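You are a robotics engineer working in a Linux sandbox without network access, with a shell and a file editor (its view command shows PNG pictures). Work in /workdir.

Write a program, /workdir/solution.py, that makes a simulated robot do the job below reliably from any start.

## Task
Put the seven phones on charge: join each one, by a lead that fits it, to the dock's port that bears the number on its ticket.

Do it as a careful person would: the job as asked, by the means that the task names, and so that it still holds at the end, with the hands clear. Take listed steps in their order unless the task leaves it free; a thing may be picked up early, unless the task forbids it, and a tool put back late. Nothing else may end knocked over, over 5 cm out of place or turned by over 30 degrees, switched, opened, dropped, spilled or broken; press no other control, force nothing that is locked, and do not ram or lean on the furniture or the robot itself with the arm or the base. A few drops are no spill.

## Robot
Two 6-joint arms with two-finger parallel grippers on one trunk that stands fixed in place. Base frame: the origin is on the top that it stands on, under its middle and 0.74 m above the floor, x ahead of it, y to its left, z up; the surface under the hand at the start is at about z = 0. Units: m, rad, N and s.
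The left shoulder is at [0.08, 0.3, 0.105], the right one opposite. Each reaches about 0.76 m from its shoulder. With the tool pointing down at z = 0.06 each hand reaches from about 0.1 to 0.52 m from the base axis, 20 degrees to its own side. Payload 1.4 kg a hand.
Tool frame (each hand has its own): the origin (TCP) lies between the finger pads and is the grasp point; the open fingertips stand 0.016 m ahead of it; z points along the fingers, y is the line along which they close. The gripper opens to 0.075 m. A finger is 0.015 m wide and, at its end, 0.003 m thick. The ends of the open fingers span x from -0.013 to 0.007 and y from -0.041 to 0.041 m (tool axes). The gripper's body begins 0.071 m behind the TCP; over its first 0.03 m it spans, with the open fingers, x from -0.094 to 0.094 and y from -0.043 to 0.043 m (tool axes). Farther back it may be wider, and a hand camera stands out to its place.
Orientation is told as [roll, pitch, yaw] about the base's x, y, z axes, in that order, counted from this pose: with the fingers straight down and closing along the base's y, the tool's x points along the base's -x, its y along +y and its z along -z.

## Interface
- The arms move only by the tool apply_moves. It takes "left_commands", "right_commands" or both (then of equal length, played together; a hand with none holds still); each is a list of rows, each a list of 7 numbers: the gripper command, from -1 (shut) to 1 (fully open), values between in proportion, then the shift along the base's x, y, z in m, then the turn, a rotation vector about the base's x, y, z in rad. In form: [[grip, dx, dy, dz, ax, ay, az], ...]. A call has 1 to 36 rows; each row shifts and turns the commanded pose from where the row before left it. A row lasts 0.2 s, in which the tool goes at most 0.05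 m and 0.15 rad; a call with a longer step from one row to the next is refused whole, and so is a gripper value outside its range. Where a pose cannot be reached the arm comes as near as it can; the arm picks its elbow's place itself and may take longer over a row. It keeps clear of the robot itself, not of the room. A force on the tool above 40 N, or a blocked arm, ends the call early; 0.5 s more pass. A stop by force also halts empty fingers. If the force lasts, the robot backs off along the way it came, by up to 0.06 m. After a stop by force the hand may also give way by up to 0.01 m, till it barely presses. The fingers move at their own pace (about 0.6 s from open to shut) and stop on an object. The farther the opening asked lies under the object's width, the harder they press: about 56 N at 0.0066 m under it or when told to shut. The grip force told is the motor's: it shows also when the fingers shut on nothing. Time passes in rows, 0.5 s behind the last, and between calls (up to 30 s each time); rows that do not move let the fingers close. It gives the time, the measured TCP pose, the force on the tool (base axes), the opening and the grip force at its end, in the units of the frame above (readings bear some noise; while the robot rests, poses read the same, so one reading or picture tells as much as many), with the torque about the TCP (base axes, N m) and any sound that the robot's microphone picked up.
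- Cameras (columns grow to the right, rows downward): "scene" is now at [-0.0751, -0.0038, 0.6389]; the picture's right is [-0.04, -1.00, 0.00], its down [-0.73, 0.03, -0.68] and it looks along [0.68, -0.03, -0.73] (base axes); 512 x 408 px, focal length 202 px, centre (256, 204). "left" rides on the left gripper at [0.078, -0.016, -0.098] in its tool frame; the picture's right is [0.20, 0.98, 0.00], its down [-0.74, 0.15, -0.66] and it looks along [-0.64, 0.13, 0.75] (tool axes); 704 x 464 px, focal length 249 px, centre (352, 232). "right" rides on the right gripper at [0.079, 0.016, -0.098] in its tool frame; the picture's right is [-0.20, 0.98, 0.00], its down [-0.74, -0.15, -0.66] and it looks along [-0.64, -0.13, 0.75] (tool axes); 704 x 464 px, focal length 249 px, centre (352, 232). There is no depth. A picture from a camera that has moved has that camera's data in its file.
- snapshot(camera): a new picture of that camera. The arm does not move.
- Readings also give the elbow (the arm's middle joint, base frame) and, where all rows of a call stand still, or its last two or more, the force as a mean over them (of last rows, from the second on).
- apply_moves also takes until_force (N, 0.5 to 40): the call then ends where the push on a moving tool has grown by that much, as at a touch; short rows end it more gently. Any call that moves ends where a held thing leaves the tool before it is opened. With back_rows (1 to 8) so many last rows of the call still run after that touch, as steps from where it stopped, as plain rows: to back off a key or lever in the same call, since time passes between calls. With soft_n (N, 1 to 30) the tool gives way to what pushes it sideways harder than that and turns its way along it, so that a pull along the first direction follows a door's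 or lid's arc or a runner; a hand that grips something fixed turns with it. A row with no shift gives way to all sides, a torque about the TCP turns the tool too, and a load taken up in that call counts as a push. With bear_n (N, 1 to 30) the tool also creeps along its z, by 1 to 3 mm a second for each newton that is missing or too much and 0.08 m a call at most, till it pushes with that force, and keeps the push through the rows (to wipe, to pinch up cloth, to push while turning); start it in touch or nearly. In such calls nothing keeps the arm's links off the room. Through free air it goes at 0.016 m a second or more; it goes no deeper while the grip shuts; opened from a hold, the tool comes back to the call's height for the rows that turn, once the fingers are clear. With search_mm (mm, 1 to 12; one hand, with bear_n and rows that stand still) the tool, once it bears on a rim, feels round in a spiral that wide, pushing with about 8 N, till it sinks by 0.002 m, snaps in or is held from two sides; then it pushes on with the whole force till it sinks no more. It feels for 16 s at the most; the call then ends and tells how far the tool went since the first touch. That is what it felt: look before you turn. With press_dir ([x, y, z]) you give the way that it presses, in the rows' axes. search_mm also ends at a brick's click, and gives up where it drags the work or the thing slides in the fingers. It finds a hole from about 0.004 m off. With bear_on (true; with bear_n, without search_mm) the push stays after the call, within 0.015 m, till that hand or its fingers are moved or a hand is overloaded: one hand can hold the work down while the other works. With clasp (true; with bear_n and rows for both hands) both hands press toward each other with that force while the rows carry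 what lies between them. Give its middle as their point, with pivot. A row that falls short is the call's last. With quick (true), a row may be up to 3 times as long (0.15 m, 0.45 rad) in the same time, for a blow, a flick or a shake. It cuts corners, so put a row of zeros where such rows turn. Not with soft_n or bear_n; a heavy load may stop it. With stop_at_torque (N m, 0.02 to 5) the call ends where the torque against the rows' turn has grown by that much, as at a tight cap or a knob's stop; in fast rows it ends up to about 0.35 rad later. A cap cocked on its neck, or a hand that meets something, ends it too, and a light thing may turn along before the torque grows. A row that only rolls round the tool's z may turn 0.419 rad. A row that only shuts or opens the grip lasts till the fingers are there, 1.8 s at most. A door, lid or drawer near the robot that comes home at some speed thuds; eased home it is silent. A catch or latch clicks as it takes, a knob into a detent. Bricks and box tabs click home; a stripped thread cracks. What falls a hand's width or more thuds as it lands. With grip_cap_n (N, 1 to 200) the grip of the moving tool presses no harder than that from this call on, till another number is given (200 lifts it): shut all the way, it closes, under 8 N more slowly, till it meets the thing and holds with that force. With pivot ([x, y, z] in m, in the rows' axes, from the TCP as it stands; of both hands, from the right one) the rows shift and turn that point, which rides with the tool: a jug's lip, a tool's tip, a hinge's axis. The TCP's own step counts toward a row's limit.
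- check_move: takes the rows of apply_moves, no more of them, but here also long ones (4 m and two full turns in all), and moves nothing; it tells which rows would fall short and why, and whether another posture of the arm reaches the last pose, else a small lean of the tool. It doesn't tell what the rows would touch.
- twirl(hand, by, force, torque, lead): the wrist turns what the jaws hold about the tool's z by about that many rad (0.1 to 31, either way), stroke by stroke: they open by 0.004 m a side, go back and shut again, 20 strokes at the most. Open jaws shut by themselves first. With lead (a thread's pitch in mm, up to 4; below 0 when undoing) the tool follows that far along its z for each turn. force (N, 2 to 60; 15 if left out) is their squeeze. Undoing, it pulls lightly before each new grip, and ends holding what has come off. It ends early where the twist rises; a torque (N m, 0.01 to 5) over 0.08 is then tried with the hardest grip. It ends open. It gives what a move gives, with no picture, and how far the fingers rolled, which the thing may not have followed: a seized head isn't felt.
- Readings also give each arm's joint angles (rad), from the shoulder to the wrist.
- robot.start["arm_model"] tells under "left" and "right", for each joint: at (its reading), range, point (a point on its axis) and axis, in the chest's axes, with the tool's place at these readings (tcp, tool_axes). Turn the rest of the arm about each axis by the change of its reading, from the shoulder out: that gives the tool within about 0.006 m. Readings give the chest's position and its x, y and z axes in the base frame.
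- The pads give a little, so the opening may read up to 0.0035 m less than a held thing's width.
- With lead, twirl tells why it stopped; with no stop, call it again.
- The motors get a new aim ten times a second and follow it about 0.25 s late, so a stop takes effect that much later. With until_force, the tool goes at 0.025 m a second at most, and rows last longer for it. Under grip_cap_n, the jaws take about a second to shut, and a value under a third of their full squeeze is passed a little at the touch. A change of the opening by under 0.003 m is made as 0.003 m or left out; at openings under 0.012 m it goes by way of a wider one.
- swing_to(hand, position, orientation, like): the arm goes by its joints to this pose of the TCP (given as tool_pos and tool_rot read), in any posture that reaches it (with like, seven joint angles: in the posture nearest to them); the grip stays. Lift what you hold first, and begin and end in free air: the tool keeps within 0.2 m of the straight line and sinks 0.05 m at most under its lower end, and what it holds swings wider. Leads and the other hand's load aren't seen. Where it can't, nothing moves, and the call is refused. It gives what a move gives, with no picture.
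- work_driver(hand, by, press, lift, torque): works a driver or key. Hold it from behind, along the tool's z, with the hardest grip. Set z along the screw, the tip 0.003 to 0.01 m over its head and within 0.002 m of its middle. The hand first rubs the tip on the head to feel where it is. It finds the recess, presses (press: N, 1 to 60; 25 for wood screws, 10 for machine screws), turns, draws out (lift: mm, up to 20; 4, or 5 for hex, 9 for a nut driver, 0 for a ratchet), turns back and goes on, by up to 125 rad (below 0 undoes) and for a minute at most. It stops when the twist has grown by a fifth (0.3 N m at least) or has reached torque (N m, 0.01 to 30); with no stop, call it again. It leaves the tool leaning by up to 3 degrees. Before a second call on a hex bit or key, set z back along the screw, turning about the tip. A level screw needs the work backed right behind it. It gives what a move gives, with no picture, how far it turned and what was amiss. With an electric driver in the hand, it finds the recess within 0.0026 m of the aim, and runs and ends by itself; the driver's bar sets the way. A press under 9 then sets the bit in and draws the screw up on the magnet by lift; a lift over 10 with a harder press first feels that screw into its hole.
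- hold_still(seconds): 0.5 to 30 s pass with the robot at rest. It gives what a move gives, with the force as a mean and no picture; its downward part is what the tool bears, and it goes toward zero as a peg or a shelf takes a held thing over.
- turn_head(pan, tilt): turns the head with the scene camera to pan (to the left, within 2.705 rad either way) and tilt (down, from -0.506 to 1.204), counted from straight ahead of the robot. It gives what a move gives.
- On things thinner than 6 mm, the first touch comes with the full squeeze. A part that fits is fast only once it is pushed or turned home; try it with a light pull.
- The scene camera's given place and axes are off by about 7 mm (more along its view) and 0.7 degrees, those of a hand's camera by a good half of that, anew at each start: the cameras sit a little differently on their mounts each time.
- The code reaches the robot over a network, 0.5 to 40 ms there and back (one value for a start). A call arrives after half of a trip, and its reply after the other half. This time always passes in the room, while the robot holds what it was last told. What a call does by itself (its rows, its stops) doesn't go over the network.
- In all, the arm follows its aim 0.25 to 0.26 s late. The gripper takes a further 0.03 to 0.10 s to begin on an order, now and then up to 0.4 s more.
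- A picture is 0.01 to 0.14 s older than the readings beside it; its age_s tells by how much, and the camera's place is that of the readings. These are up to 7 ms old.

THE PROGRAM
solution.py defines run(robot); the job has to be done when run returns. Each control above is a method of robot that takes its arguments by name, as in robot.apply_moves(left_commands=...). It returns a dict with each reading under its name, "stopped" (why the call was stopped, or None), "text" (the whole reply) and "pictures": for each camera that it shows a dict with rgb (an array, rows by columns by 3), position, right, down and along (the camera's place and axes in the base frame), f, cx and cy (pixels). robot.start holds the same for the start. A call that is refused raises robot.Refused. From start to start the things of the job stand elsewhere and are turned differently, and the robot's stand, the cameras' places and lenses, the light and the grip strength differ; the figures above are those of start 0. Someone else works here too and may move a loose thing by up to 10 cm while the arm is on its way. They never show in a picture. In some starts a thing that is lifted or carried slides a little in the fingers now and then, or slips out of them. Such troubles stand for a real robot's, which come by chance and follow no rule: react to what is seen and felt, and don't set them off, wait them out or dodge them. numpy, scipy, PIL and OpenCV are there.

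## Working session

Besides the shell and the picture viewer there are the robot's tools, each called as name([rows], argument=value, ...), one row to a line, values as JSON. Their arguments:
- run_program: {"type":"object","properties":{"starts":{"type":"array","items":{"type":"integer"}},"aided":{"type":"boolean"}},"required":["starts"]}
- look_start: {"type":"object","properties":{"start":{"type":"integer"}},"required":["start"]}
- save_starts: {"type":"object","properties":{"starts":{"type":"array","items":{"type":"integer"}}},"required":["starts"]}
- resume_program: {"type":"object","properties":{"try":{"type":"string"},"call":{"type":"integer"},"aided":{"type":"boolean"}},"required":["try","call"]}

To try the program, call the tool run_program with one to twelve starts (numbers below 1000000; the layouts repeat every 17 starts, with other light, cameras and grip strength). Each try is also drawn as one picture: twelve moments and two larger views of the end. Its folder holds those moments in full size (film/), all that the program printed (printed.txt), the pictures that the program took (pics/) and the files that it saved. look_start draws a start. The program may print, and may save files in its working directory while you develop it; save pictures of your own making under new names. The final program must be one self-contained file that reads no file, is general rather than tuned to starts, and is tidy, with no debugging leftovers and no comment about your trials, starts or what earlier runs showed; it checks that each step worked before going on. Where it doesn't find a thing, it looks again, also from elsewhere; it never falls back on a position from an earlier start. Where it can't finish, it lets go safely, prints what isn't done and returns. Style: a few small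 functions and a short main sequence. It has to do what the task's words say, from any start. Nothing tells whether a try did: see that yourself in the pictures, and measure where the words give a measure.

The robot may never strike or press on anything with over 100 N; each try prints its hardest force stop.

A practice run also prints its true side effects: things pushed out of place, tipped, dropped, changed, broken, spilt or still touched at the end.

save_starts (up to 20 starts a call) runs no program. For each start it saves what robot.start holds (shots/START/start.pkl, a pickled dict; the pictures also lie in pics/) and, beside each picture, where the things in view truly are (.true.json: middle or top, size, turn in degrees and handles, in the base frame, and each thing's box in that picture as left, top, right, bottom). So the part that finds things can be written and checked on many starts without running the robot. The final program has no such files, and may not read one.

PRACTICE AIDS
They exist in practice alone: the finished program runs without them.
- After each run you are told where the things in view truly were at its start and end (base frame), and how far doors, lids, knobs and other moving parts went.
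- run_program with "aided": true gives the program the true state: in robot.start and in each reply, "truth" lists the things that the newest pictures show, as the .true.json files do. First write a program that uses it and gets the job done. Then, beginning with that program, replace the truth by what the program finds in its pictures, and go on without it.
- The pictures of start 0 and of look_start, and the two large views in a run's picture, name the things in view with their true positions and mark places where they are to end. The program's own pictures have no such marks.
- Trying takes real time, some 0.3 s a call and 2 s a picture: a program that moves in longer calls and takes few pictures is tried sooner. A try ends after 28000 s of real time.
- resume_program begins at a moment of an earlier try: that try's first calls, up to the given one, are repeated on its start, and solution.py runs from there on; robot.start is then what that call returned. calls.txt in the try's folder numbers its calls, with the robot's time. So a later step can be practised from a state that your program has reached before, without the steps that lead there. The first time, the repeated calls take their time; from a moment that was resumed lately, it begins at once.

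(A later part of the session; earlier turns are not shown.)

```bash
cd /workdir; sed -n 1,480p p2.py
```

```text
# ---------------------------------------------------------------- the arms

JOINTS = [0, 1, 3, 4, 5, 6]
STIFFNESS = np.array([80, 80, 80, 10, 10, 10.0])
FULL_OPENING = 0.075
TRAVEL_Z = 0.105
TIP = (0, 0, 0.016)
FIRST_DOUBT = np.diag([0.05] * 6 + [0.01] * 3) ** 2


def hand_at(tip, yaw=0.0, tilt=0.2):
    """The tool's pose with the fingertips at that point, leaning forward by the tilt."""
    return pose(tip, (0, 0, yaw)) @ pose(turn=(0, -tilt, 0)) @ DOWN @ inv(pose(TIP))


class Chain:
    """An arm's kinematics in the base frame."""

    def __init__(self, start, side):
        model, chest = start["arm_model"][side], np.array(start["chest position"])
        self.rest, self.limits, points, axes = (np.array(model[key])[JOINTS] for key in ("at", "range", "point", "axis"))
        self.points, self.axes = points + chest, axes / norm(axes, axis=1, keepdims=True)
        self.tool = pose(model["tcp"] + chest, turn_of(np.array(model["tool_axes"]).T))

    def forward(self, angles, held=np.eye(4)):
        """The pose of what the tool holds, and its Jacobian."""
        T, points, axes = np.eye(4), [], []
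        for point, axis, angle in zip(self.points, self.axes, angles - self.rest):
            points.append(place(T, point))
            axes.append(T[:3, :3] @ axis)
            T = T @ pose(point, axis * angle) @ shift(*-point)
        T = T @ self.tool @ held
        return T, np.hstack([np.cross(axes, T[:3, 3] - points), axes]).T

    def inverse(self, goal, angles):
        for _ in range(40):
            T, jacobian = self.forward(angles)
            step = solve(jacobian.T @ jacobian + 1e-5 * np.eye(6), jacobian.T @ gap(goal, T))
            angles = angles + step / max(1, abs(step).max() / 0.3)
            if abs(step).max() < 1e-5:
                break
        return angles


class Arm:
    """An arm that learns from each picture of the dock how far its joints truly lie from their readings."""

    def __init__(self, robot, side, dock, heard):
        self.robot, self.side, self.dock, self.heard = robot, side, dock, heard
        self.sign = 1 if side == "left" else -1
        self.chain = Chain(robot.start, side)
        self.angles = self.chain.rest
        self.given_mount = self.mount = inv(self.chain.tool) @ View(robot.start["pictures"][side]).camera
        self.bias, self.doubt = np.zeros(9), FIRST_DOUBT.copy()
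        self.opening = FULL_OPENING
        self.read(robot.start)

    def read(self, reply):
        turn = Rotation.from_euler("xyz", reply[self.side + "_tool_rot"]).as_rotvec()
        angles = self.chain.inverse(pose(reply[self.side + "_tool_pos"], turn) @ DOWN, self.angles)
        self.doubt[:6, :6] += np.diag(0.002 ** 2 + (0.02 * (angles - self.angles)) ** 2)
        self.angles, self.width, self.force = angles, reply[self.side + "_grip_width"], reply[self.side + "_wrist_force"]
        self.stopped = bool(reply.get("stopped")) or "out of reach" in reply.get("text", "")
        self.heard.update({sound: reply.get("text", "").count(sound) for sound in ("snap", "pop")})
        for line in extra(reply): note("!!", self.side, line[:170])  # dev

    def base(self):
        return inv(self.dock.pose) @ shift(*self.bias[6:])

    def tool(self):
        return self.base() @ self.chain.forward(self.angles + self.bias[:6])[0]

    def tip(self):
        return place(self.tool(), TIP)

    def jacobian(self, angles, held):
        """How what the tool holds moves with the joints and with the base's place, in the dock's axes."""
        jacobian = np.hstack([self.chain.forward(angles + self.bias[:6], held)[1], np.eye(6, 3)])
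        return np.kron(np.eye(2), self.base()[:3, :3]) @ jacobian

    def angles_for(self, tool):
        return self.chain.inverse(inv(self.base()) @ tool, self.chain.rest) - self.bias[:6]

    def reaches(self, tool):
        """Whether the joints can take this pose, with the camera clear of the arm's own foot."""
        x, y, z = (inv(self.base()) @ tool @ self.mount)[:3, 3] - self.chain.points[0] * (1, 1, 0)
        if x < 0.092 and abs(y) < 0.135 and z < 0.16:
            return False
        angles = self.angles_for(tool)
        miss = gap(tool, self.base() @ self.chain.forward(angles + self.bias[:6])[0])
        low, high = self.chain.limits.T
        return norm(miss) < 1e-3 and (angles > low + (0.1, 0.1, 0.45, 0.1, 0.2, 0.1)).all() and (angles < high - 0.1).all()

    def send(self, path, pace=0.035, rest=1, **options):
        """Shift the command in straight lines as from the pose of the first joint readings through the others."""
        grip, rows = min(2 * self.opening / FULL_OPENING - 1, 1.0), []
        poses = [self.chain.forward(angles)[0] for angles in path]
        for step in map(gap, poses[1:], poses):
            count = 1 + int(max(norm(step[:3]), norm(step[3:]) / 3.5) / pace)
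            rows += [[grip, *map(float, step / count)]] * count
        rows += [[grip] + [0.0] * 6] * rest
        for first in range(0, len(rows), 36):
            self.read(self.robot.apply_moves(**{self.side + "_commands": rows[first:first + 36]}, **options))
            if self.stopped:
                break

    def move(self, *tools, **how):
        self.send([self.angles, *map(self.angles_for, tools)], **how)

    def lower(self, depth):
        self.move(shift(z=-depth) @ self.tool(), pace=0.002 if depth < 0.01 else 0.004)

    def grip(self, opening, force=200):
        self.opening = float(opening)
        self.send([], grip_cap_n=force)

    def raised(self, tool):
        """The pose at travelling height over this one, drawn back from the phones."""
        x, y, z = place(tool, TIP)
        return hand_at((np.clip(x, -0.17, -0.06), y, max(z, TRAVEL_Z)), heading(tool @ DOWN), 0.4)

    def travel(self, *tools):
        self.move(self.raised(self.tool()), self.raised(tools[0]), *tools)

    def park(self):
        spot = inv(self.dock.pose) @ hand_at((0.25, 0.33 * self.sign, 0.17), tilt=0.3)
        if norm(gap(spot, self.tool())[:3]) > 0.04:
            self.move(*[self.raised(self.tool())] * int(self.tool()[2, 3] < 0.09), spot)

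    def snapshot(self):
        view = View(self.robot.snapshot(camera=self.side)["pictures"][self.side])
        self.angles = view.angles = self.chain.inverse(view.camera @ inv(self.given_mount), self.angles)
        return view

    def locate(self, view):
        """Place the view's camera by the dock, and correct the joints' bias by it as a Kalman filter does."""
        def attempt(doubt, search):
            view.camera, expected = guess, slope @ doubt @ slope.T + spread(0.0002, 0.0005)
            search(view, edges)
            left, share = fit_camera(view, edges, guess, expected)
            gain = doubt @ slope.T @ inv(expected)
            return share, view.camera, self.bias + gain @ gap(view.camera, guess), doubt - gain @ (expected - left) @ gain.T

        for part in [PALM, *fingers(self.width)]:
            view.hide(place(inv(self.mount), part))
        guess = self.base() @ self.chain.forward(view.angles + self.bias[:6], self.mount)[0]
        slope, edges = self.jacobian(view.angles, self.mount), self.dock.edges(guess[2, 3])
        best = (0.45, guess, self.bias, self.doubt)
        for doubt, search, margin in ((self.doubt, aim_camera, 0), (self.doubt + FIRST_DOUBT, search_camera, 0.05)):
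            if best[0] < GOOD_FIT and (fit := attempt(doubt, search))[0] > best[0] + margin:
                best = fit
                if margin: note("  wide search")  # dev
        view.camera, self.bias, self.doubt = best[1:]
        note("  look", self.side, round(best[0], 2), show(gap(view.camera, guess)))  # dev
        keep(self, view)  # dev
        return view

    def look(self):
        return self.locate(self.snapshot())

    def calibrate(self, views):
        """Find the camera's true place on the hand from where it sees the open fingertips."""
        view, brightest = views[0], np.max([view.grey for view in views], 0)
        rows, sides = [], []
        for side in (1, -1):
            tip = (SEEN_TIP + (0, self.width / 2, 0)) * (1, side, 1)
            around = view.project(place(inv(self.given_mount), tip)) + grid(span(-30, 30), span(-45, 25)) / MM
            patch = sample(brightest, around)
            labels = cv2.connectedComponents(np.uint8(patch < np.percentile(patch, (5, 60)).mean()))[1]
            finger = around[labels == 1 + np.bincount(labels.ravel(), minlength=2)[1:].argmax()]
            end = finger[finger[:, 1] > finger[:, 1].max() - 2].mean(0)
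            ray = self.given_mount[:3, :3] @ np.r_[(end - view.centre) / view.focal, 1]
            rows.append(np.eye(3) - np.outer(ray, ray) / (ray @ ray))
            sides.append(rows[-1] @ tip)
        self.mount = pose(solve(sum(rows), sum(sides)), turn_of(self.given_mount))
        note("mount", self.side, show(gap(self.mount, self.given_mount)))  # dev

    def outline(self, opening):
        """Points all over the fingers, the gripper's body and the camera, in the tool's frame."""
        blades = [np.linspace(finger[:8], finger[4:], 8).reshape(-1, 2, 2, 3) for finger in fingers(opening)]
        parts = [np.linspace(blade[:, 0], blade[:, 1], 6) for blade in blades]
        parts.append(grid(span(-80, 10, 15), span(-50, 50, 10), span(-71, -101, 15)))
        parts.append(place(self.mount, grid(span(-22, 22, 11), span(-22, 22, 11), span(-25, 0, 12.5))))
        return np.vstack([part.reshape(-1, 3) for part in parts])


# ---------------------------------------------------------------- plugging in

# At this tilt the fingers' front edges stand upright, and so clear the phones.
UPRIGHT = 0.72
# Spots round the socket's mouth at which the pin is tried, as y and z.
PECKS = MM * np.array([(0, 0), (0, 0), (0, 1.8), (0, -1.8), (2, 0), (-2, 0), (0, 0)])
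# Ever harder pushes: how far the command leads the hand, and how much the push leans down.
PUSHES = [(0.04, 0), (0.066, 0), (0.086, 0), (0.103, 0), (0.107, 0.15), (0.111, 0.3), (0.113, 0)]
# Turns that free a pin which binds in the mouth, as roll and rise of the nose.
ROCKS = [(0, 0.17), (0, 0), (0.12, 0.06), (-0.12, 0.06), (0, 0.24)]


class Thrust:
    """Strokes of a held plug at its socket. Each takes the same run-up, so that friction holds
    the joints back by the same amount every time, and that amount can be learnt."""

    def __init__(self, arm, pin, socket):
        self.arm, self.pin, self.socket = arm, pin, socket
        self.aim, self.mouth = arm.angles, arm.angles_for(socket @ inv(pin))
        self.jacobian = arm.jacobian(self.mouth, pin)[:, :6]
        self.drift, self.face = MM * np.array([-0.3 * arm.sign, -1.3]), np.inf

    def at(self, x, y=0.0, z=0.0):
        """The joints' aim that brings the pin to this place, counted from the socket's mouth."""
        return self.mouth + solve(self.jacobian, (x, y, z, 0, 0, 0))

    def rocked(self, roll, rise):
        """The change of the joints that turns the plug about its pin's tip, as far as the table leaves the camera room."""
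        turn = pose(turn=(roll, -min(rise, 5 * self.socket[2, 3]), 0))
        return np.subtract(*(self.arm.angles_for(self.socket @ T @ inv(self.pin)) for T in (turn, np.eye(4))))

    def strain(self, lead, lean=0):
        """How far beyond their places the soft joints must aim to push the pin straight ahead."""
        give = (1, 0, -lean) @ self.jacobian[:3] / STIFFNESS
        return give * lead / norm(self.arm.chain.forward(self.mouth)[1][:3] @ give)

    def go(self, *path):
        """Take the joints' aim along this path; gives where the pin is then seen."""
        self.arm.send([self.aim, *path], pace=0.006, rest=0)
        self.aim = self.arm.angles if self.arm.stopped else path[-1]
        self.arm.look()
        note("   go", round(1e3 * norm(gap(self.arm.chain.forward(path[-1])[0], self.arm.chain.forward(self.arm.angles)[0])[:3])), show(gap(self.arm.tool() @ self.pin, self.socket)), "true", true_gap(self.socket), force_now(self.arm))  # dev
        return gap(self.arm.tool() @ self.pin, self.socket)

    def practise(self):
        """Make strokes that end short of the socket, till two of them end where they should."""
        hits, x = 0, -0.012
        for _ in range(7):
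            error = self.go(self.at(x - 0.02), self.at(x)) - (x, 0, 0, 0, 0, 0)
            hits = hits + 1 if norm(error[:3]) < 2.5 * MM else 0
            self.mouth, x = self.mouth - solve(self.jacobian, error) / (1 + 0.7 * hits), -0.006
            if hits == 2 or self.arm.stopped or norm(error[:3]) > 0.025:
                break
        return hits > 0

    def press(self, spot, rock, length):
        """Touch at this spot, and push harder and harder while the pin sinks in; tells how that ended.
        The plug is home if it snapped, or if it sank all the way and then stays under a light pull."""
        self.arm.heard["snap"] = 0
        approach, strain = [self.at(x, *spot - self.drift) for x in MM * np.array([-20, -3, 0, 2])], self.strain(0.012)
        touch = seen = self.go(*approach, approach[-1] + strain)[:3]
        for count, push in enumerate(PUSHES):
            astray = seen[0] > length + 5 * MM or norm(seen[1:]) > 5 * MM
            missed = astray or count > 1 and seen[0] < min(self.face + MM, touch[0] + 0.3 * MM * min(count, 3))
            turn = self.rocked(*rock) * (count > 0)
            if self.arm.heard["snap"] or self.arm.stopped or missed:
                break
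            strain = self.strain(*push)
            seen = self.go(self.at(*seen + (2 * MM, 0, 0)) + turn + strain)[:3]
        self.ease(self.at(*seen) + turn, strain)
        sunk = seen[0] > length + max(-2 * MM, touch[0] - 2.5 * MM)
        if sunk and not self.arm.heard["snap"]: note("  sunk without snap")  # dev
        if self.arm.heard["snap"] or sunk and self.go(self.at(*seen - (0.02, 0, 0)) + turn)[0] > seen[0] - 3 * MM:
            return "home"
        if missed:
            self.drift += 0.6 * np.clip(touch[1:] - spot, -3 * MM, 3 * MM)
            self.face = min(self.face, max(seen[0], touch[0]))
        return "missed" if missed else "stopped" if self.arm.stopped else "bound"

    def press_again(self):
        strain = self.strain(0.105)
        self.ease(self.at(*self.go(*(self.at(2 * MM) + share * strain for share in (0.4, 0.7, 1)))[:3]), strain)

    def ease(self, aim, strain):
        if not self.arm.stopped:
            self.go(*(aim + share * strain for share in (0.7, 0.4, 0.1)))


def holds(arm, kind):
    return abs(arm.width + 1.1 * MM - KINDS[kind].width) < 0.9 * MM


def carry(arm, *tools):
    """Move in short legs; where the lead holds the hand back, slacken it and give False."""
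    lag = np.zeros(6)
    for tool in tools:
        start = arm.tool()
        whole = gap(tool, start)
        for share in np.linspace(0, 1, 2 + int(norm(whole[:3]) / 0.04))[1:]:
            goal = nudge(start, share * whole)
            arm.move(goal, pace=0.02, rest=0)
            lag += gap(goal, arm.tool())
            note("   lag", show(lag))  # dev
            if arm.stopped:
                return False
            if norm(lag[:3]) > 0.025:
                arm.move(nudge(arm.tool(), -lag))
                return False
    return True


def ferry(arm, goal):
    """Lift what the hand holds, and carry it to the goal over the leads that hang between."""
    start, end = arm.tip(), place(goal, TIP)
    heights = arm.dock.leads_between(start[1], end[1])
    over = [shift(*(-0.1, y, max(heights) + 0.02) - end) @ goal for y in (start[1], end[1]) if heights]
    return carry(arm, shift(np.clip(-0.065 - start[0], -0.03, 0), 0, 0.018) @ arm.tool()) and carry(arm, *over, goal)


def nose_height(view, plug, kind, colour):
    """How far above its expected place the top front edge of a plug shows against the table.
    The plug's pose is given in the camera's frame."""
    heights = span(-9, 19)
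    strip = sample(view.rgb, view.project(place(plug, grid(0, span(-2, 2), KINDS[kind].height / 2 + heights))))
    table = np.median(view.rgb[len(view.rgb) // 2::4, ::4], axis=(0, 1))
    shades = np.log((np.maximum(strip.mean(0), 0) + 8) / (table + 8))
    windows = np.lib.stride_tricks.sliding_window_view(shades, 25, axis=0)
    step = (windows[..., 8:12].mean(2) - windows[..., 13:17].mean(2)) @ np.log(0.55 * np.array(COLOURS[colour]))
    bare = 1 / (1 + (windows[..., 16:].std(1).mean(1) / 0.04) ** 4)
    return heights[12 + np.argmax(step * bare * (1 + np.exp(-(heights[12:-12] / MM - 1) ** 2 / 12)))]


def pin_in_hand(arm, held, plug):
    """Bring the held plug before its socket; gives its pin's pose in the tool's frame, or None if it does not get there.
    A cable behind it can mislead the eye, so an odd height is measured again over other ground."""
    stops, heights = [hand_at((x, plug.lane, z), tilt=0.3) for x, z in ((-0.1, 0.045), (-0.12, 0.045), (-0.11, 0.028))], []
    if not (ferry(arm, stops[0]) or ferry(arm, stops[0])):
        return None
    for stop in stops:
        if heights and not carry(arm, stop) or not holds(arm, plug.kind):
            return None
        heights.append(nose_height(arm.look(), inv(arm.mount) @ held, plug.kind, plug.colour))
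        note("  nose", round(heights[-1] * 1000, 1), "width", arm.width, "true", true_held(arm, held))  # dev
        if abs(heights[-1] - 0.6 * MM) < MM:
            break
    height = min(heights, key=abs)
    credible = abs(height) < (7.5 if np.ptp(heights) < 0.7 * MM else 3.4) * MM
    return held @ shift(KINDS[plug.kind].pin, 0.4 * MM * arm.sign, 0.3 * MM + 0.75 * height * credible)


def plug_in(arm, held, plug):
    """Carry the held plug to its socket and seat it."""
    pin = pin_in_hand(arm, held, plug)
    if pin is None or not carry(arm, shift(-0.04, 0, 0.004) @ plug.socket @ inv(pin)):
        return False
    arm.look()
    thrust, spots, rocks = Thrust(arm, pin, plug.socket), iter(PECKS * (arm.sign, 1)), iter(ROCKS)
    aimed, spot, rock = thrust.practise(), next(spots), (0, 0)
    for _ in range(12):
        if spot is None or rock is None or not aimed or not holds(arm, plug.kind):
            break
        note("  peck", spot * 1000, rock)  # dev
        outcome = thrust.press(spot, rock, KINDS[plug.kind].pin)
        note("  outcome", outcome)  # dev
        if outcome == "home":
            return True
        if arm.stopped:
            aimed = thrust.practise()
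        if outcome == "missed":
            spot, rock = next(spots, None), (0, 0)
        elif outcome == "bound":
            rock = next(rocks, None)
    return False


def press_home(arm, plug):
    """Take hold of a plug that was put in and push it home again; False if it is no longer there."""
    length, width = KINDS[plug.kind][:2]
    hand = hand_at(place(plug.socket, (0.002 - length, 0, -MM)), tilt=UPRIGHT)
    arm.opening = width + 0.014
    arm.travel(shift(-0.016, 0, 0.025) @ hand)
    for near in (shift(-0.008, 0, 0.008) @ hand, hand, hand, hand):
        arm.look()
        if norm(gap(hand, arm.tool())[:3]) < 1.5 * MM:
            break
        arm.move(near, pace=0.004, rest=0)
    note("  astride", show(gap(arm.tool(), hand)), "true", true_gap(plug.socket))  # dev
    arm.grip(0)
    arm.look()
    note("  gripped", show(gap(arm.tool(), hand)), arm.width, "true", true_gap(plug.socket))  # dev
    if abs(arm.width - width) > 3 * MM:
        return False
    Thrust(arm, inv(arm.tool()) @ plug.socket, plug.socket).press_again()
    return True


def let_go(arm):
    arm.grip(max(arm.width + 0.011, 0.016))
    clear = shift(-0.015, 0, 0.03) @ arm.tool()
    arm.move(clear, arm.raised(clear), rest=0)


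# ---------------------------------------------------------------- the job

MOST_STEPS, MOST_TRIES = 130, 40
LOOKS_EMPTY = 0.62
HIGHEST_HOLD = 0.0058


class Grasp(namedtuple("Grasp", "arm spot back width yaw tilt")):
    """A hold so far behind the plug's front: on its body, or beyond that on its cable."""

    def hand(self, height):
        return hand_at((*self.spot[:2, 3], height), heading(self.spot) + self.yaw, self.tilt)

    def on_body(self):
        return self.width > CABLE

    def can_insert(self):
        return self.on_body() and self.tilt == UPRIGHT and abs(self.yaw) < 1


class Plug:
    """One end of a lead."""

    def __init__(self, colour, kind):
        self.colour, self.kind = colour, kind
        self.pose = self.room = self.socket = self.mate = None
        self.cable = []
        self.quality, self.roundness, self.weight = LIKELY, 0.0, 1e-9
        self.seated = self.was_seated = self.askew = self.tangled = False
        self.tries = self.misses = 0
        self.moves_for = Counter()

    @property
    def lane(self):
        return self.socket[1, 3]

    def middle(self):
        return place(self.socket if self.seated or self.pose is None else self.pose, (-0.015, 0, 0))

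    def is_central(self):
        return abs(self.lane + self.mate.lane) < 2 * PITCH

    def encloses(self, other):
        """Whether another lead's plug lies in this one's loop, as long as that is a plain U."""
        if other.colour == self.colour or any(plug.pose is None for plug in (self, self.mate, other)):
            return False
        x, y = place(inv(nudge(self.pose, gap(self.mate.pose, self.pose) / 2)), other.middle())[:2]
        return -0.18 < x < -0.02 and abs(y) < 0.025

    def course(self, x):
        """The y at which the cable hangs once the plug is in; it bends toward the other end."""
        return np.interp(x, (-0.2, -0.04), ((self.lane + self.mate.middle()[1]) / 2, self.lane))

    def would_cover(self, other):
        """Whether a loose plug lies where this one will hang, or has its cable right under the socket."""
        x, y = other.middle()[:2]
        return (max(abs(y - self.lane), abs(y - self.course(x))) < 0.03
                or any(T[0, 3] > -0.06 and abs(T[1, 3] - self.lane) < 0.005 for T in other.cable))

    def bent_by(self, points):
        """How steeply the hanging cable is pressed down by points that come to these places from above."""
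        back = span(20, 110, 5)
        x, z = self.socket[0, 3] - back, self.socket[2, 3] * (1 - ((back - back[0]) / 0.115) ** 1.5)
        under = cdist(points[:, :2], np.c_[x, self.course(x)]) < 0.007
        return (under * (z - points[:, 2:]) / (back - 0.012)).max()


def close_on(grasp, opening, flatten):
    """Lower the open fingers to the table and shut them; they spread if they come to stand on something.
    To flatten a plug whose cable lifts its tail, they first pinch it lightly and take it down with them."""
    arm = grasp.arm
    arm.move(grasp.hand(0.011), grasp.hand(0.008 * flatten), pace=0.003, rest=0)
    if flatten:
        arm.grip(0, 3)
        note("  pinch", arm.width, arm.tip()[2].round(4))  # dev
        arm.lower(0.009)
    arm.look()
    note("  down", show(gap(arm.tool(), grasp.hand(0))))  # dev
    if arm.tip()[2] > 0.0042 and arm.force[2] < 7:
        arm.lower(0.003)
        arm.look()
        note("  down", show(gap(arm.tool(), grasp.hand(0))))  # dev
    if arm.tip()[2] > HIGHEST_HOLD:
        arm.grip(opening + 0.008)
        arm.lower(0.003)
    arm.grip(0, 200 if grasp.on_body() else 5)
    arm.look()


def pick(plug, grasp):
```

```bash
cd /workdir; sed -n 480,810p p2.py
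```

```text
def pick(plug, grasp):
    """Take the hold; gives the plug's pose in the tool's frame.
    The fingers come down shut, so that no hanging lead gets between them, and open as far as there is room."""
    arm, flatten = grasp.arm, plug.askew and grasp.on_body()
    opening = np.clip(2 * plug.room(grasp.spot[:3, 3]) - 0.008, max(grasp.width + 0.007, 0.013), grasp.width + 0.013)
    arm.opening = 0
    arm.travel(grasp.hand(0.045))
    arm.look()
    arm.move(grasp.hand(0.016), pace=0.01)
    arm.grip(opening)
    arm.look()
    close_on(grasp, opening, flatten)
    x, y = arm.tip()[:2] if flatten else grasp.spot[:2, 3]
    lying = pose((x, y, KINDS[plug.kind].height / 2), (0, 0, heading(grasp.spot) + grasp.yaw))
    held = inv(arm.tool() @ DOWN) @ lying @ shift(grasp.back)
    note("  held", show(gap(held, np.eye(4))), "width", arm.width, "tip z", arm.tip()[2].round(4))  # dev
    return DOWN @ pose(held[:3, 3] * (1, 0, 1), turn_of(held) * (0, 1, 0))


class Job:
    def __init__(self, robot):
        self.robot, self.dock, self.heard = robot, Dock(), Counter()
        self.arms = [Arm(robot, side, self.dock, self.heard) for side in ("left", "right")]
        self.wide = {colour: Plug(colour, "wide") for colour in COLOURS}
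        self.small = {colour: Plug(colour, "slim") for colour in COLOURS}
        self.plugs = [*self.wide.values(), *self.small.values()]
        for wide, small in zip(self.wide.values(), self.small.values()):
            wide.mate, small.mate = small, wide
        self.ports, self.empty_contrast, self.random = None, {}, np.random.default_rng(0)

    def loose(self):
        return [plug for plug in self.plugs if not plug.seated]

    def use(self, arm):
        self.arms[arm is self.arms[0]].park()
        return arm

    def arm_near(self, y):
        return self.arms[int(y + self.dock.pose[1, 3] < 0)]

    def take_in(self, view):
        """Note where the view shows loose plugs better than they were known."""
        for y, kind in self.dock.filled.items():
            view.hide(place(inv(view.camera) @ socket_pose(kind, y), corners(-KINDS[kind].length, 0, *KINDS[kind][1:3])))
        wanted = {colour: ["wide"] * (not self.wide[colour].seated) + ["slim", "round"] * (not self.small[colour].seated)
                  for colour in COLOURS}
        for seen in TableMap(view).sightings(wanted):
            plug = (self.wide if seen.kind == "wide" else self.small)[seen.colour]
            note("    saw", seen.colour, seen.kind, flat(seen.pose), round(seen.roundness), round(seen.quality, 2), off(seen))  # dev
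            if seen.quality > SURE:
                weight = (1 + abs((inv(seen.pose) @ view.camera)[1, 3]) / 0.02) ** -2
                plug.roundness, plug.weight = plug.roundness + weight * seen.roundness, plug.weight + weight
            if seen.quality > plug.quality:
                plug.quality, plug.pose, plug.cable, plug.room = seen.quality, seen.pose, seen.cable, seen.room

    def overlook(self, x, y):
        arm = self.use(self.arm_near(y))
        arm.opening = FULL_OPENING
        arm.travel(hand_at((np.clip(x, -0.23, -0.11), np.clip(y, -0.42, 0.42), TRAVEL_Z)))
        return arm.look()

    def sweep(self, x):
        """Views all along the dock, from which the cameras also learn their places on the hands."""
        views = []
        for arm in self.arms:
            shots, arm.opening = [], FULL_OPENING
            for y in np.linspace(0.29 * arm.sign, 0.03 * arm.sign - self.dock.pose[1, 3], 4):
                self.use(arm).travel(hand_at((x, y, TRAVEL_Z)))
                shots.append(arm.snapshot())
            if arm.mount is arm.given_mount:
                arm.calibrate(shots)
            views += map(arm.locate, shots[::-1])
        return views

    def survey(self):
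        """Find the dock, read its sockets and tickets and find the leads; looks again from elsewhere if need be."""
        for x in (-0.17, -0.13, -0.21):
            for arm in self.arms:
                arm.park()
            scene = View(self.robot.snapshot(camera="scene")["pictures"]["scene"], 1)
            self.dock.pose = find_dock(scene, self.dock.edges())
            views = self.sweep(x)
            correction = miscount(views, self.dock.edges())
            self.dock.pose = self.dock.pose @ inv(correction)
            note("dock", flat(self.dock.pose), correction[1, 3])  # dev
            for view in views:
                view.camera = correction @ view.camera
            kinds = [read_socket(views, y) for y in PHONE_Y]
            self.ports = read_tickets(views, kinds) if all(kinds) else None
            note(kinds, self.ports)  # dev
            if self.ports is not None:
                self.dock.kinds = kinds
                self.empty_contrast = {y: socket_contrast(views, kind, y) for kind, y in self.dock.sockets()}
                for view in views:
                    self.take_in(view)
                return True
        return False

    def assign(self):
        """Give each phone a lead that fits it and lies near its port; leads that are plugged in stay."""
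        cost = np.zeros((len(COLOURS), len(PHONE_Y)))
        for row, wide, small in zip(cost, self.wide.values(), self.small.values()):
            row -= small.roundness / small.weight * (np.array(self.dock.kinds) == "round")
            for plug, ys in ((wide, self.ports), (small, PHONE_Y)):
                if plug.seated:
                    row += 1e6 * abs(ys - plug.lane)
                elif plug.pose is not None:
                    row += (self.ports - plug.pose[1, 3]) ** 2
        for colour, phone in zip(COLOURS, linear_sum_assignment(cost)[1]):
            self.small[colour].kind = self.dock.kinds[phone]
            self.small[colour].socket = socket_pose(self.dock.kinds[phone], PHONE_Y[phone])
            self.wide[colour].socket = socket_pose("wide", self.ports[phone])

    def mark_tangles(self):
        """Mark where a middle lead and an outer one lie with one end in the other's loop."""
        for wide in self.wide.values():
            inside = list(filter(wide.encloses, self.plugs))
            if len(inside) == 1 and inside[0].is_central() != wide.is_central():
                wide.tangled = wide.mate.tangled = inside[0].tangled = True

    def spot(self, plug):
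        """Look from several sides at where the plug last lay; gives how surely it is seen."""
        for other in self.loose():
            other.quality = POSSIBLE if other is plug else LIKELY
        for offset in np.roll([(-0.04, 0), (-0.04, 0.05), (-0.04, -0.05), (-0.09, 0.015)], -(plug.tries // 3), 0):
            self.take_in(view := self.overlook(*plug.pose[:2, 3] + offset))
            if plug.quality > SURE and abs(plug.pose - view.camera)[1, 3] < 0.1:
                break
        return plug.quality

    def find(self, plug):
        """Look for the plug where it last lay, and failing that all along the dock."""
        if plug.pose is not None and self.spot(plug) > LIKELY:
            return True
        note("  sweep for", plug.colour, plug.kind, plug.quality)  # dev
        plug.quality = POSSIBLE
        for view in self.sweep((-0.14, -0.22)[plug.tries % 2]):
            self.take_in(view)
        return plug.pose is not None and self.spot(plug) > POSSIBLE

    def drawback(self, plug, grasp):
        """How poor a hold is: it should have room, spare the hanging leads and serve to plug in."""
        hand = place(grasp.hand(0), grasp.arm.outline(grasp.width + 0.011))
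        bend = max((other.bent_by(hand) for other in self.plugs if other.seated), default=0)
        room = plug.room(grasp.spot[:3, 3]) - max(grasp.width, 0.012) / 2
        crowding = 2 * max(0, 5 - room / MM) + np.interp(bend, (0.6, 1.7, 2.4, 4), (0, 2, 9, 20))
        crowding += 100 * (self.dock.clearance(hand) < 3 * MM)
        oddness = 4 * (not grasp.can_insert()) + 50 * grasp.back + 3 * abs(grasp.yaw) - 2 * grasp.tilt
        return crowding + oddness + (grasp.arm is not self.arm_near((plug.pose[1, 3] + plug.lane) / 2))

    def choose_grasp(self, plug):
        """The best hold within reach; after misses, chance has more and more say."""
        length, width = KINDS[plug.kind][:2]
        grasps = []
        for arm, yaw, tilt in product(self.arms, (0, 0.4, -0.4, 0.75, -0.75, np.pi), (UPRIGHT, 0.45, 0.1)):
            back = length - (0.0055 if yaw or plug.askew else 0.003)
            grasps += [Grasp(arm, plug.pose @ shift(-back), back, width, yaw, tilt)] * (abs(yaw) != 0.75)
            grasps += [Grasp(arm, plug.cable[step], length + 0.005 * step, CABLE, yaw, tilt) for step in (4, 6, 8, 11, 14, 18)]
        drawbacks = np.array([self.drawback(plug, grasp) for grasp in grasps])
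        chance = self.random.uniform(0, 5 * min(plug.misses, 3), len(grasps))
        for index in np.argsort(drawbacks + chance)[:(drawbacks < 80).sum()]:
            grasp, hand = grasps[index], grasps[index].hand(0)
            if grasp.arm.reaches(hand) and grasp.arm.reaches(grasp.arm.raised(hand)):
                note("  drawback", drawbacks[index].round(1), "room", round(1e3 * float(plug.room(grasp.spot[:3, 3]) - grasp.width / 2)))  # dev
                return grasp
        return None

    def rank(self, plug):
        """The order of work: from left to right, a phone's end soon after its dock end. The middle leads come last,
        inner end first, so that no loose end slips under a hanging lead, unless a neighbour would hook them.
        Where a lead's ends have to cross far, its loop covers much and rolls the loose end over, which only a round
        plug bears; so the move that crosses them comes late. A plug that keeps failing waits for the rest."""
        port, phone = self.wide[plug.colour].lane, self.small[plug.colour].lane
        crossed = phone - port > PITCH
        if plug.is_central() and (crossed or not plug.tangled):
            return plug.tries // 5, 2 + crossed, abs(plug.lane)
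        if crossed:
            return plug.tries // 5, plug.kind != "slim", -plug.lane
        return plug.tries // 5, 0, -port if plug.kind == "wide" else -min(phone, port - 0.7 * PITCH)

    def in_the_way(self, plug):
        return [other for other in self.loose()
                if other is not plug and other.pose is not None and other.moves_for[plug] < 2 and plug.would_cover(other)]

    def free_spots(self, plug, near):
        """Places for the plug to lie: bare, off the leads that hang or will hang before its turn,
        not beyond them, and not where its own lead is crossed far."""
        spots = grid(span(-80, -125, 15), span(-360, 360, 4)).reshape(-1, 2)
        ys, room = spots[:, 1], plug.room(spots[:, None] + grid(span(-20, 20, 10), 0)).min(1)
        crossed = (ys - plug.mate.middle()[1]) * {"wide": -1, "slim": 1, "round": 0}[plug.kind]
        costs = np.maximum(0, 4 - room / 0.005) + norm(spots - (-0.08, near), axis=1) / 0.06
        costs += np.interp(crossed, (0, 0.05, 0.15), (0, 0.8, 8))
        hanging = [other for other in self.plugs if other.seated or other is self.next_plug()]
        anchor = plug.mate if plug.mate in hanging else self.small[plug.colour]
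        for other in set(self.plugs) - {plug}:
            costs += 0.5 * (not other.seated) * ((ys - other.middle()[1]) * (near - other.middle()[1]) < 0)
            if other in hanging or self.rank(other) < self.rank(plug):
                costs += (1 if other in hanging else 0.3) * np.maximum(0, 7 - abs(ys - other.lane) / 0.006)
                costs += 2 * ((ys - other.lane) * (anchor.lane - other.lane) < 0)
        return spots[np.argsort(costs)[:80]]

    def lay_down(self, plug, grasp, near, on_edge):
        """Put what the hand holds on a free spot, pointing at the dock if it can; a plug on its edge is tipped over.
        One that keeps failing is laid differently each time, to give its cable another shape."""
        arm, (turn, draw) = grasp.arm, self.random.uniform((-0.7, 0), (0.7, 0.04)) * (plug.tries > 3)
        yaws = np.array([1.4, 1.1, 0.8]) * -np.sign(heading(plug.pose)) if grasp.yaw > 1 else [turn, 0]
        lean, tilt = (0.85 * (-1) ** plug.tries, 0.3) if on_edge else (0, grasp.tilt)
        hands = (pose((x + 0.015 - grasp.back - draw, y, 0.004), (lean, 0, 0)) @ hand_at((0, 0, 0), yaw, tilt)
                 for x, y in self.free_spots(plug, near) for yaw in yaws)
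        hand = next(filter(arm.reaches, hands), grasp.hand(0.004))
        note("  lay", flat(hand @ shift(z=0.016) @ DOWN), "edge" * int(on_edge))  # dev
        ferry(arm, shift(z=0.014) @ hand)
        arm.lower(arm.tool()[2, 3] - hand[2, 3])

    def handle(self, plug, near, insert=False):
        """Pick the plug up and put it into its socket, or else on a free spot near that y."""
        grasp = self.choose_grasp(plug)
        focus(plug); note("==", plug.colour, plug.kind, "try" if insert else "park", plug.tries, flat(plug.pose), "to", flat(plug.socket), "q%.2f" % plug.quality, grasp and (grasp.arm.side, round(grasp.yaw, 1), grasp.tilt, round(grasp.back * 1000), grasp.on_body()))  # dev
        if not grasp:
            return
        arm, held = self.use(grasp.arm), pick(plug, grasp)
        firm = holds(arm, plug.kind) if grasp.on_body() else 0.4 * MM < arm.width < CABLE
        on_edge = grasp.on_body() and 5.2 * MM < arm.width < 8.6 * MM and (not firm or plug.tries > 4)
        plug.misses = 0 if firm else plug.misses + 1
        ready = insert and firm and grasp.can_insert() and arm.tip()[2] < HIGHEST_HOLD and arm.reaches(plug.socket @ inv(held))
        if ready and plug_in(arm, held, plug):
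            plug.seated = plug.was_seated = True
            self.dock.filled[plug.lane] = plug.kind
            note("SEATED", plug.colour, plug.kind)  # dev
        elif firm or on_edge or plug.misses > 2 or not grasp.on_body() and arm.width < CABLE:
            self.lay_down(plug, grasp, near, on_edge)
            if arm.width > 0.4 * MM:
                plug.pose, plug.cable = pose(arm.tip() + (grasp.back, 0, 0)), []
        plug.askew = ready and not plug.askew and not plug.seated
        let_go(arm)

    def put_aside(self, plug):
        """Lay a plug on the nearest free spot. Taking it across its other end would twist the lead, so that goes first."""
        mate, y, mate_y = plug.mate, plug.middle()[1], plug.mate.middle()[1]
        goal = self.free_spots(plug, y)[0, 1]
        if (y - mate_y) * (goal - mate_y) < 0 and not mate.seated and mate is not self.next_plug():
            if self.spot(mate) > LIKELY:
                self.handle(mate, goal + 0.04 * np.sign(goal - y))
            self.spot(plug)
        self.handle(plug, y)

    def connect(self, plug):
        """One step toward getting the plug in: clear its lane of another plug, or try it."""
        if blockers := self.in_the_way(plug):
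            if self.spot(blockers[0]) > LIKELY and blockers[0] in self.in_the_way(plug):
                self.put_aside(blockers[0])
            blockers[0].moves_for[plug] += 1
        elif self.find(plug):
            self.assign()
            if not self.in_the_way(plug):
                self.handle(plug, np.clip(plug.lane, *plug.middle()[1] + np.array([-0.04, 0.04])), insert=True)
                plug.tries += 1
        else:
            note("==", plug.colour, plug.kind, "notfound")  # dev
            plug.tries += 1
            if plug.was_seated:
                self.feel(plug)

    def feel(self, plug):
        """Feel for the plug in its socket and push it home; gives whether it had come loose."""
        arm, self.heard["snap"] = self.use(self.arm_near(plug.lane)), 0
        focus(plug); note("== check", plug.colour, plug.kind)  # dev
        plug.seated = press_home(arm, plug)
        let_go(arm)
        self.dock.filled[plug.lane] = plug.kind
        if not plug.seated:
            note("MISSING")  # dev
            del self.dock.filled[plug.lane]
            plug.pose = shift(-0.08, plug.lane)
        return not plug.seated or self.heard["snap"] > 0

    def inspect(self):
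        """Look along the dock, and feel for the plugs whose sockets look empty; while that leaves a pop unexplained,
        feel for the others too, from where the hand worked outward. Gives whether all stayed in."""
        worked_at = max((arm.tip() for arm in self.arms), key=lambda tip: tip[0])[1]
        views, seated = self.sweep(-0.17), [plug for plug in self.plugs if plug.seated]
        emptiness = {plug: socket_contrast(views, plug.kind, plug.lane) / max(self.empty_contrast[plug.lane], 0.05)
                     for plug in seated}
        pops = self.heard.pop("pop", 0)
        note("inspect", pops, *[f"{p.colour}{p.kind[0]}:{v:.2f}" for p, v in emptiness.items()])  # dev
        for plug in sorted(seated, key=lambda plug: (emptiness[plug] < LOOKS_EMPTY, abs(plug.lane - worked_at))):
            if emptiness[plug] > LOOKS_EMPTY or pops > 0:
                pops -= self.feel(plug)
        return not self.heard["pop"] and all(plug.seated for plug in seated)

    def next_plug(self):
        return min((plug for plug in self.loose() if plug.tries < MOST_TRIES), default=None, key=self.rank)

    def work(self):
        """Plug in one end after the other, till a last look finds them all in."""
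        hook(self)  # dev
        for _ in range(MOST_STEPS):
            if not self.heard["pop"] and (plug := self.next_plug()):
                self.connect(plug)
            elif self.inspect() and not self.next_plug():
                break
            if G["t"] > BUDGET: break  # dev
        for y in (0.264, 0.088, -0.088, -0.264): self.overlook(-0.13, y)  # dev

    def finish(self):
        """Put down whatever a hand still holds, take the hands clear and tell what is left undone."""
        for arm in self.arms:
            if arm.opening == 0:
                carry(arm, hand_at((min(arm.tip()[0], -0.09), arm.tip()[1], 0.006), tilt=0.4))
                let_go(arm)
            arm.park()
        for plug in self.loose():
            print(f"Not done: the {plug.kind} plug of the {plug.colour} lead is not in.")


def run(robot):
    robot = recorded(robot)  # dev
    job = Job(robot)
    try:
        if job.survey():
            job.assign()
            job.mark_tangles()
            job.work()
        else:
            print("The dock, its sockets and the tickets could not be made out.")
    except robot.Refused as refusal:
        print(f"The robot refused a move: {refusal}")
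    job.finish()
    note("END", 14 - len(job.loose()), "\n" * 3000)  # dev
```

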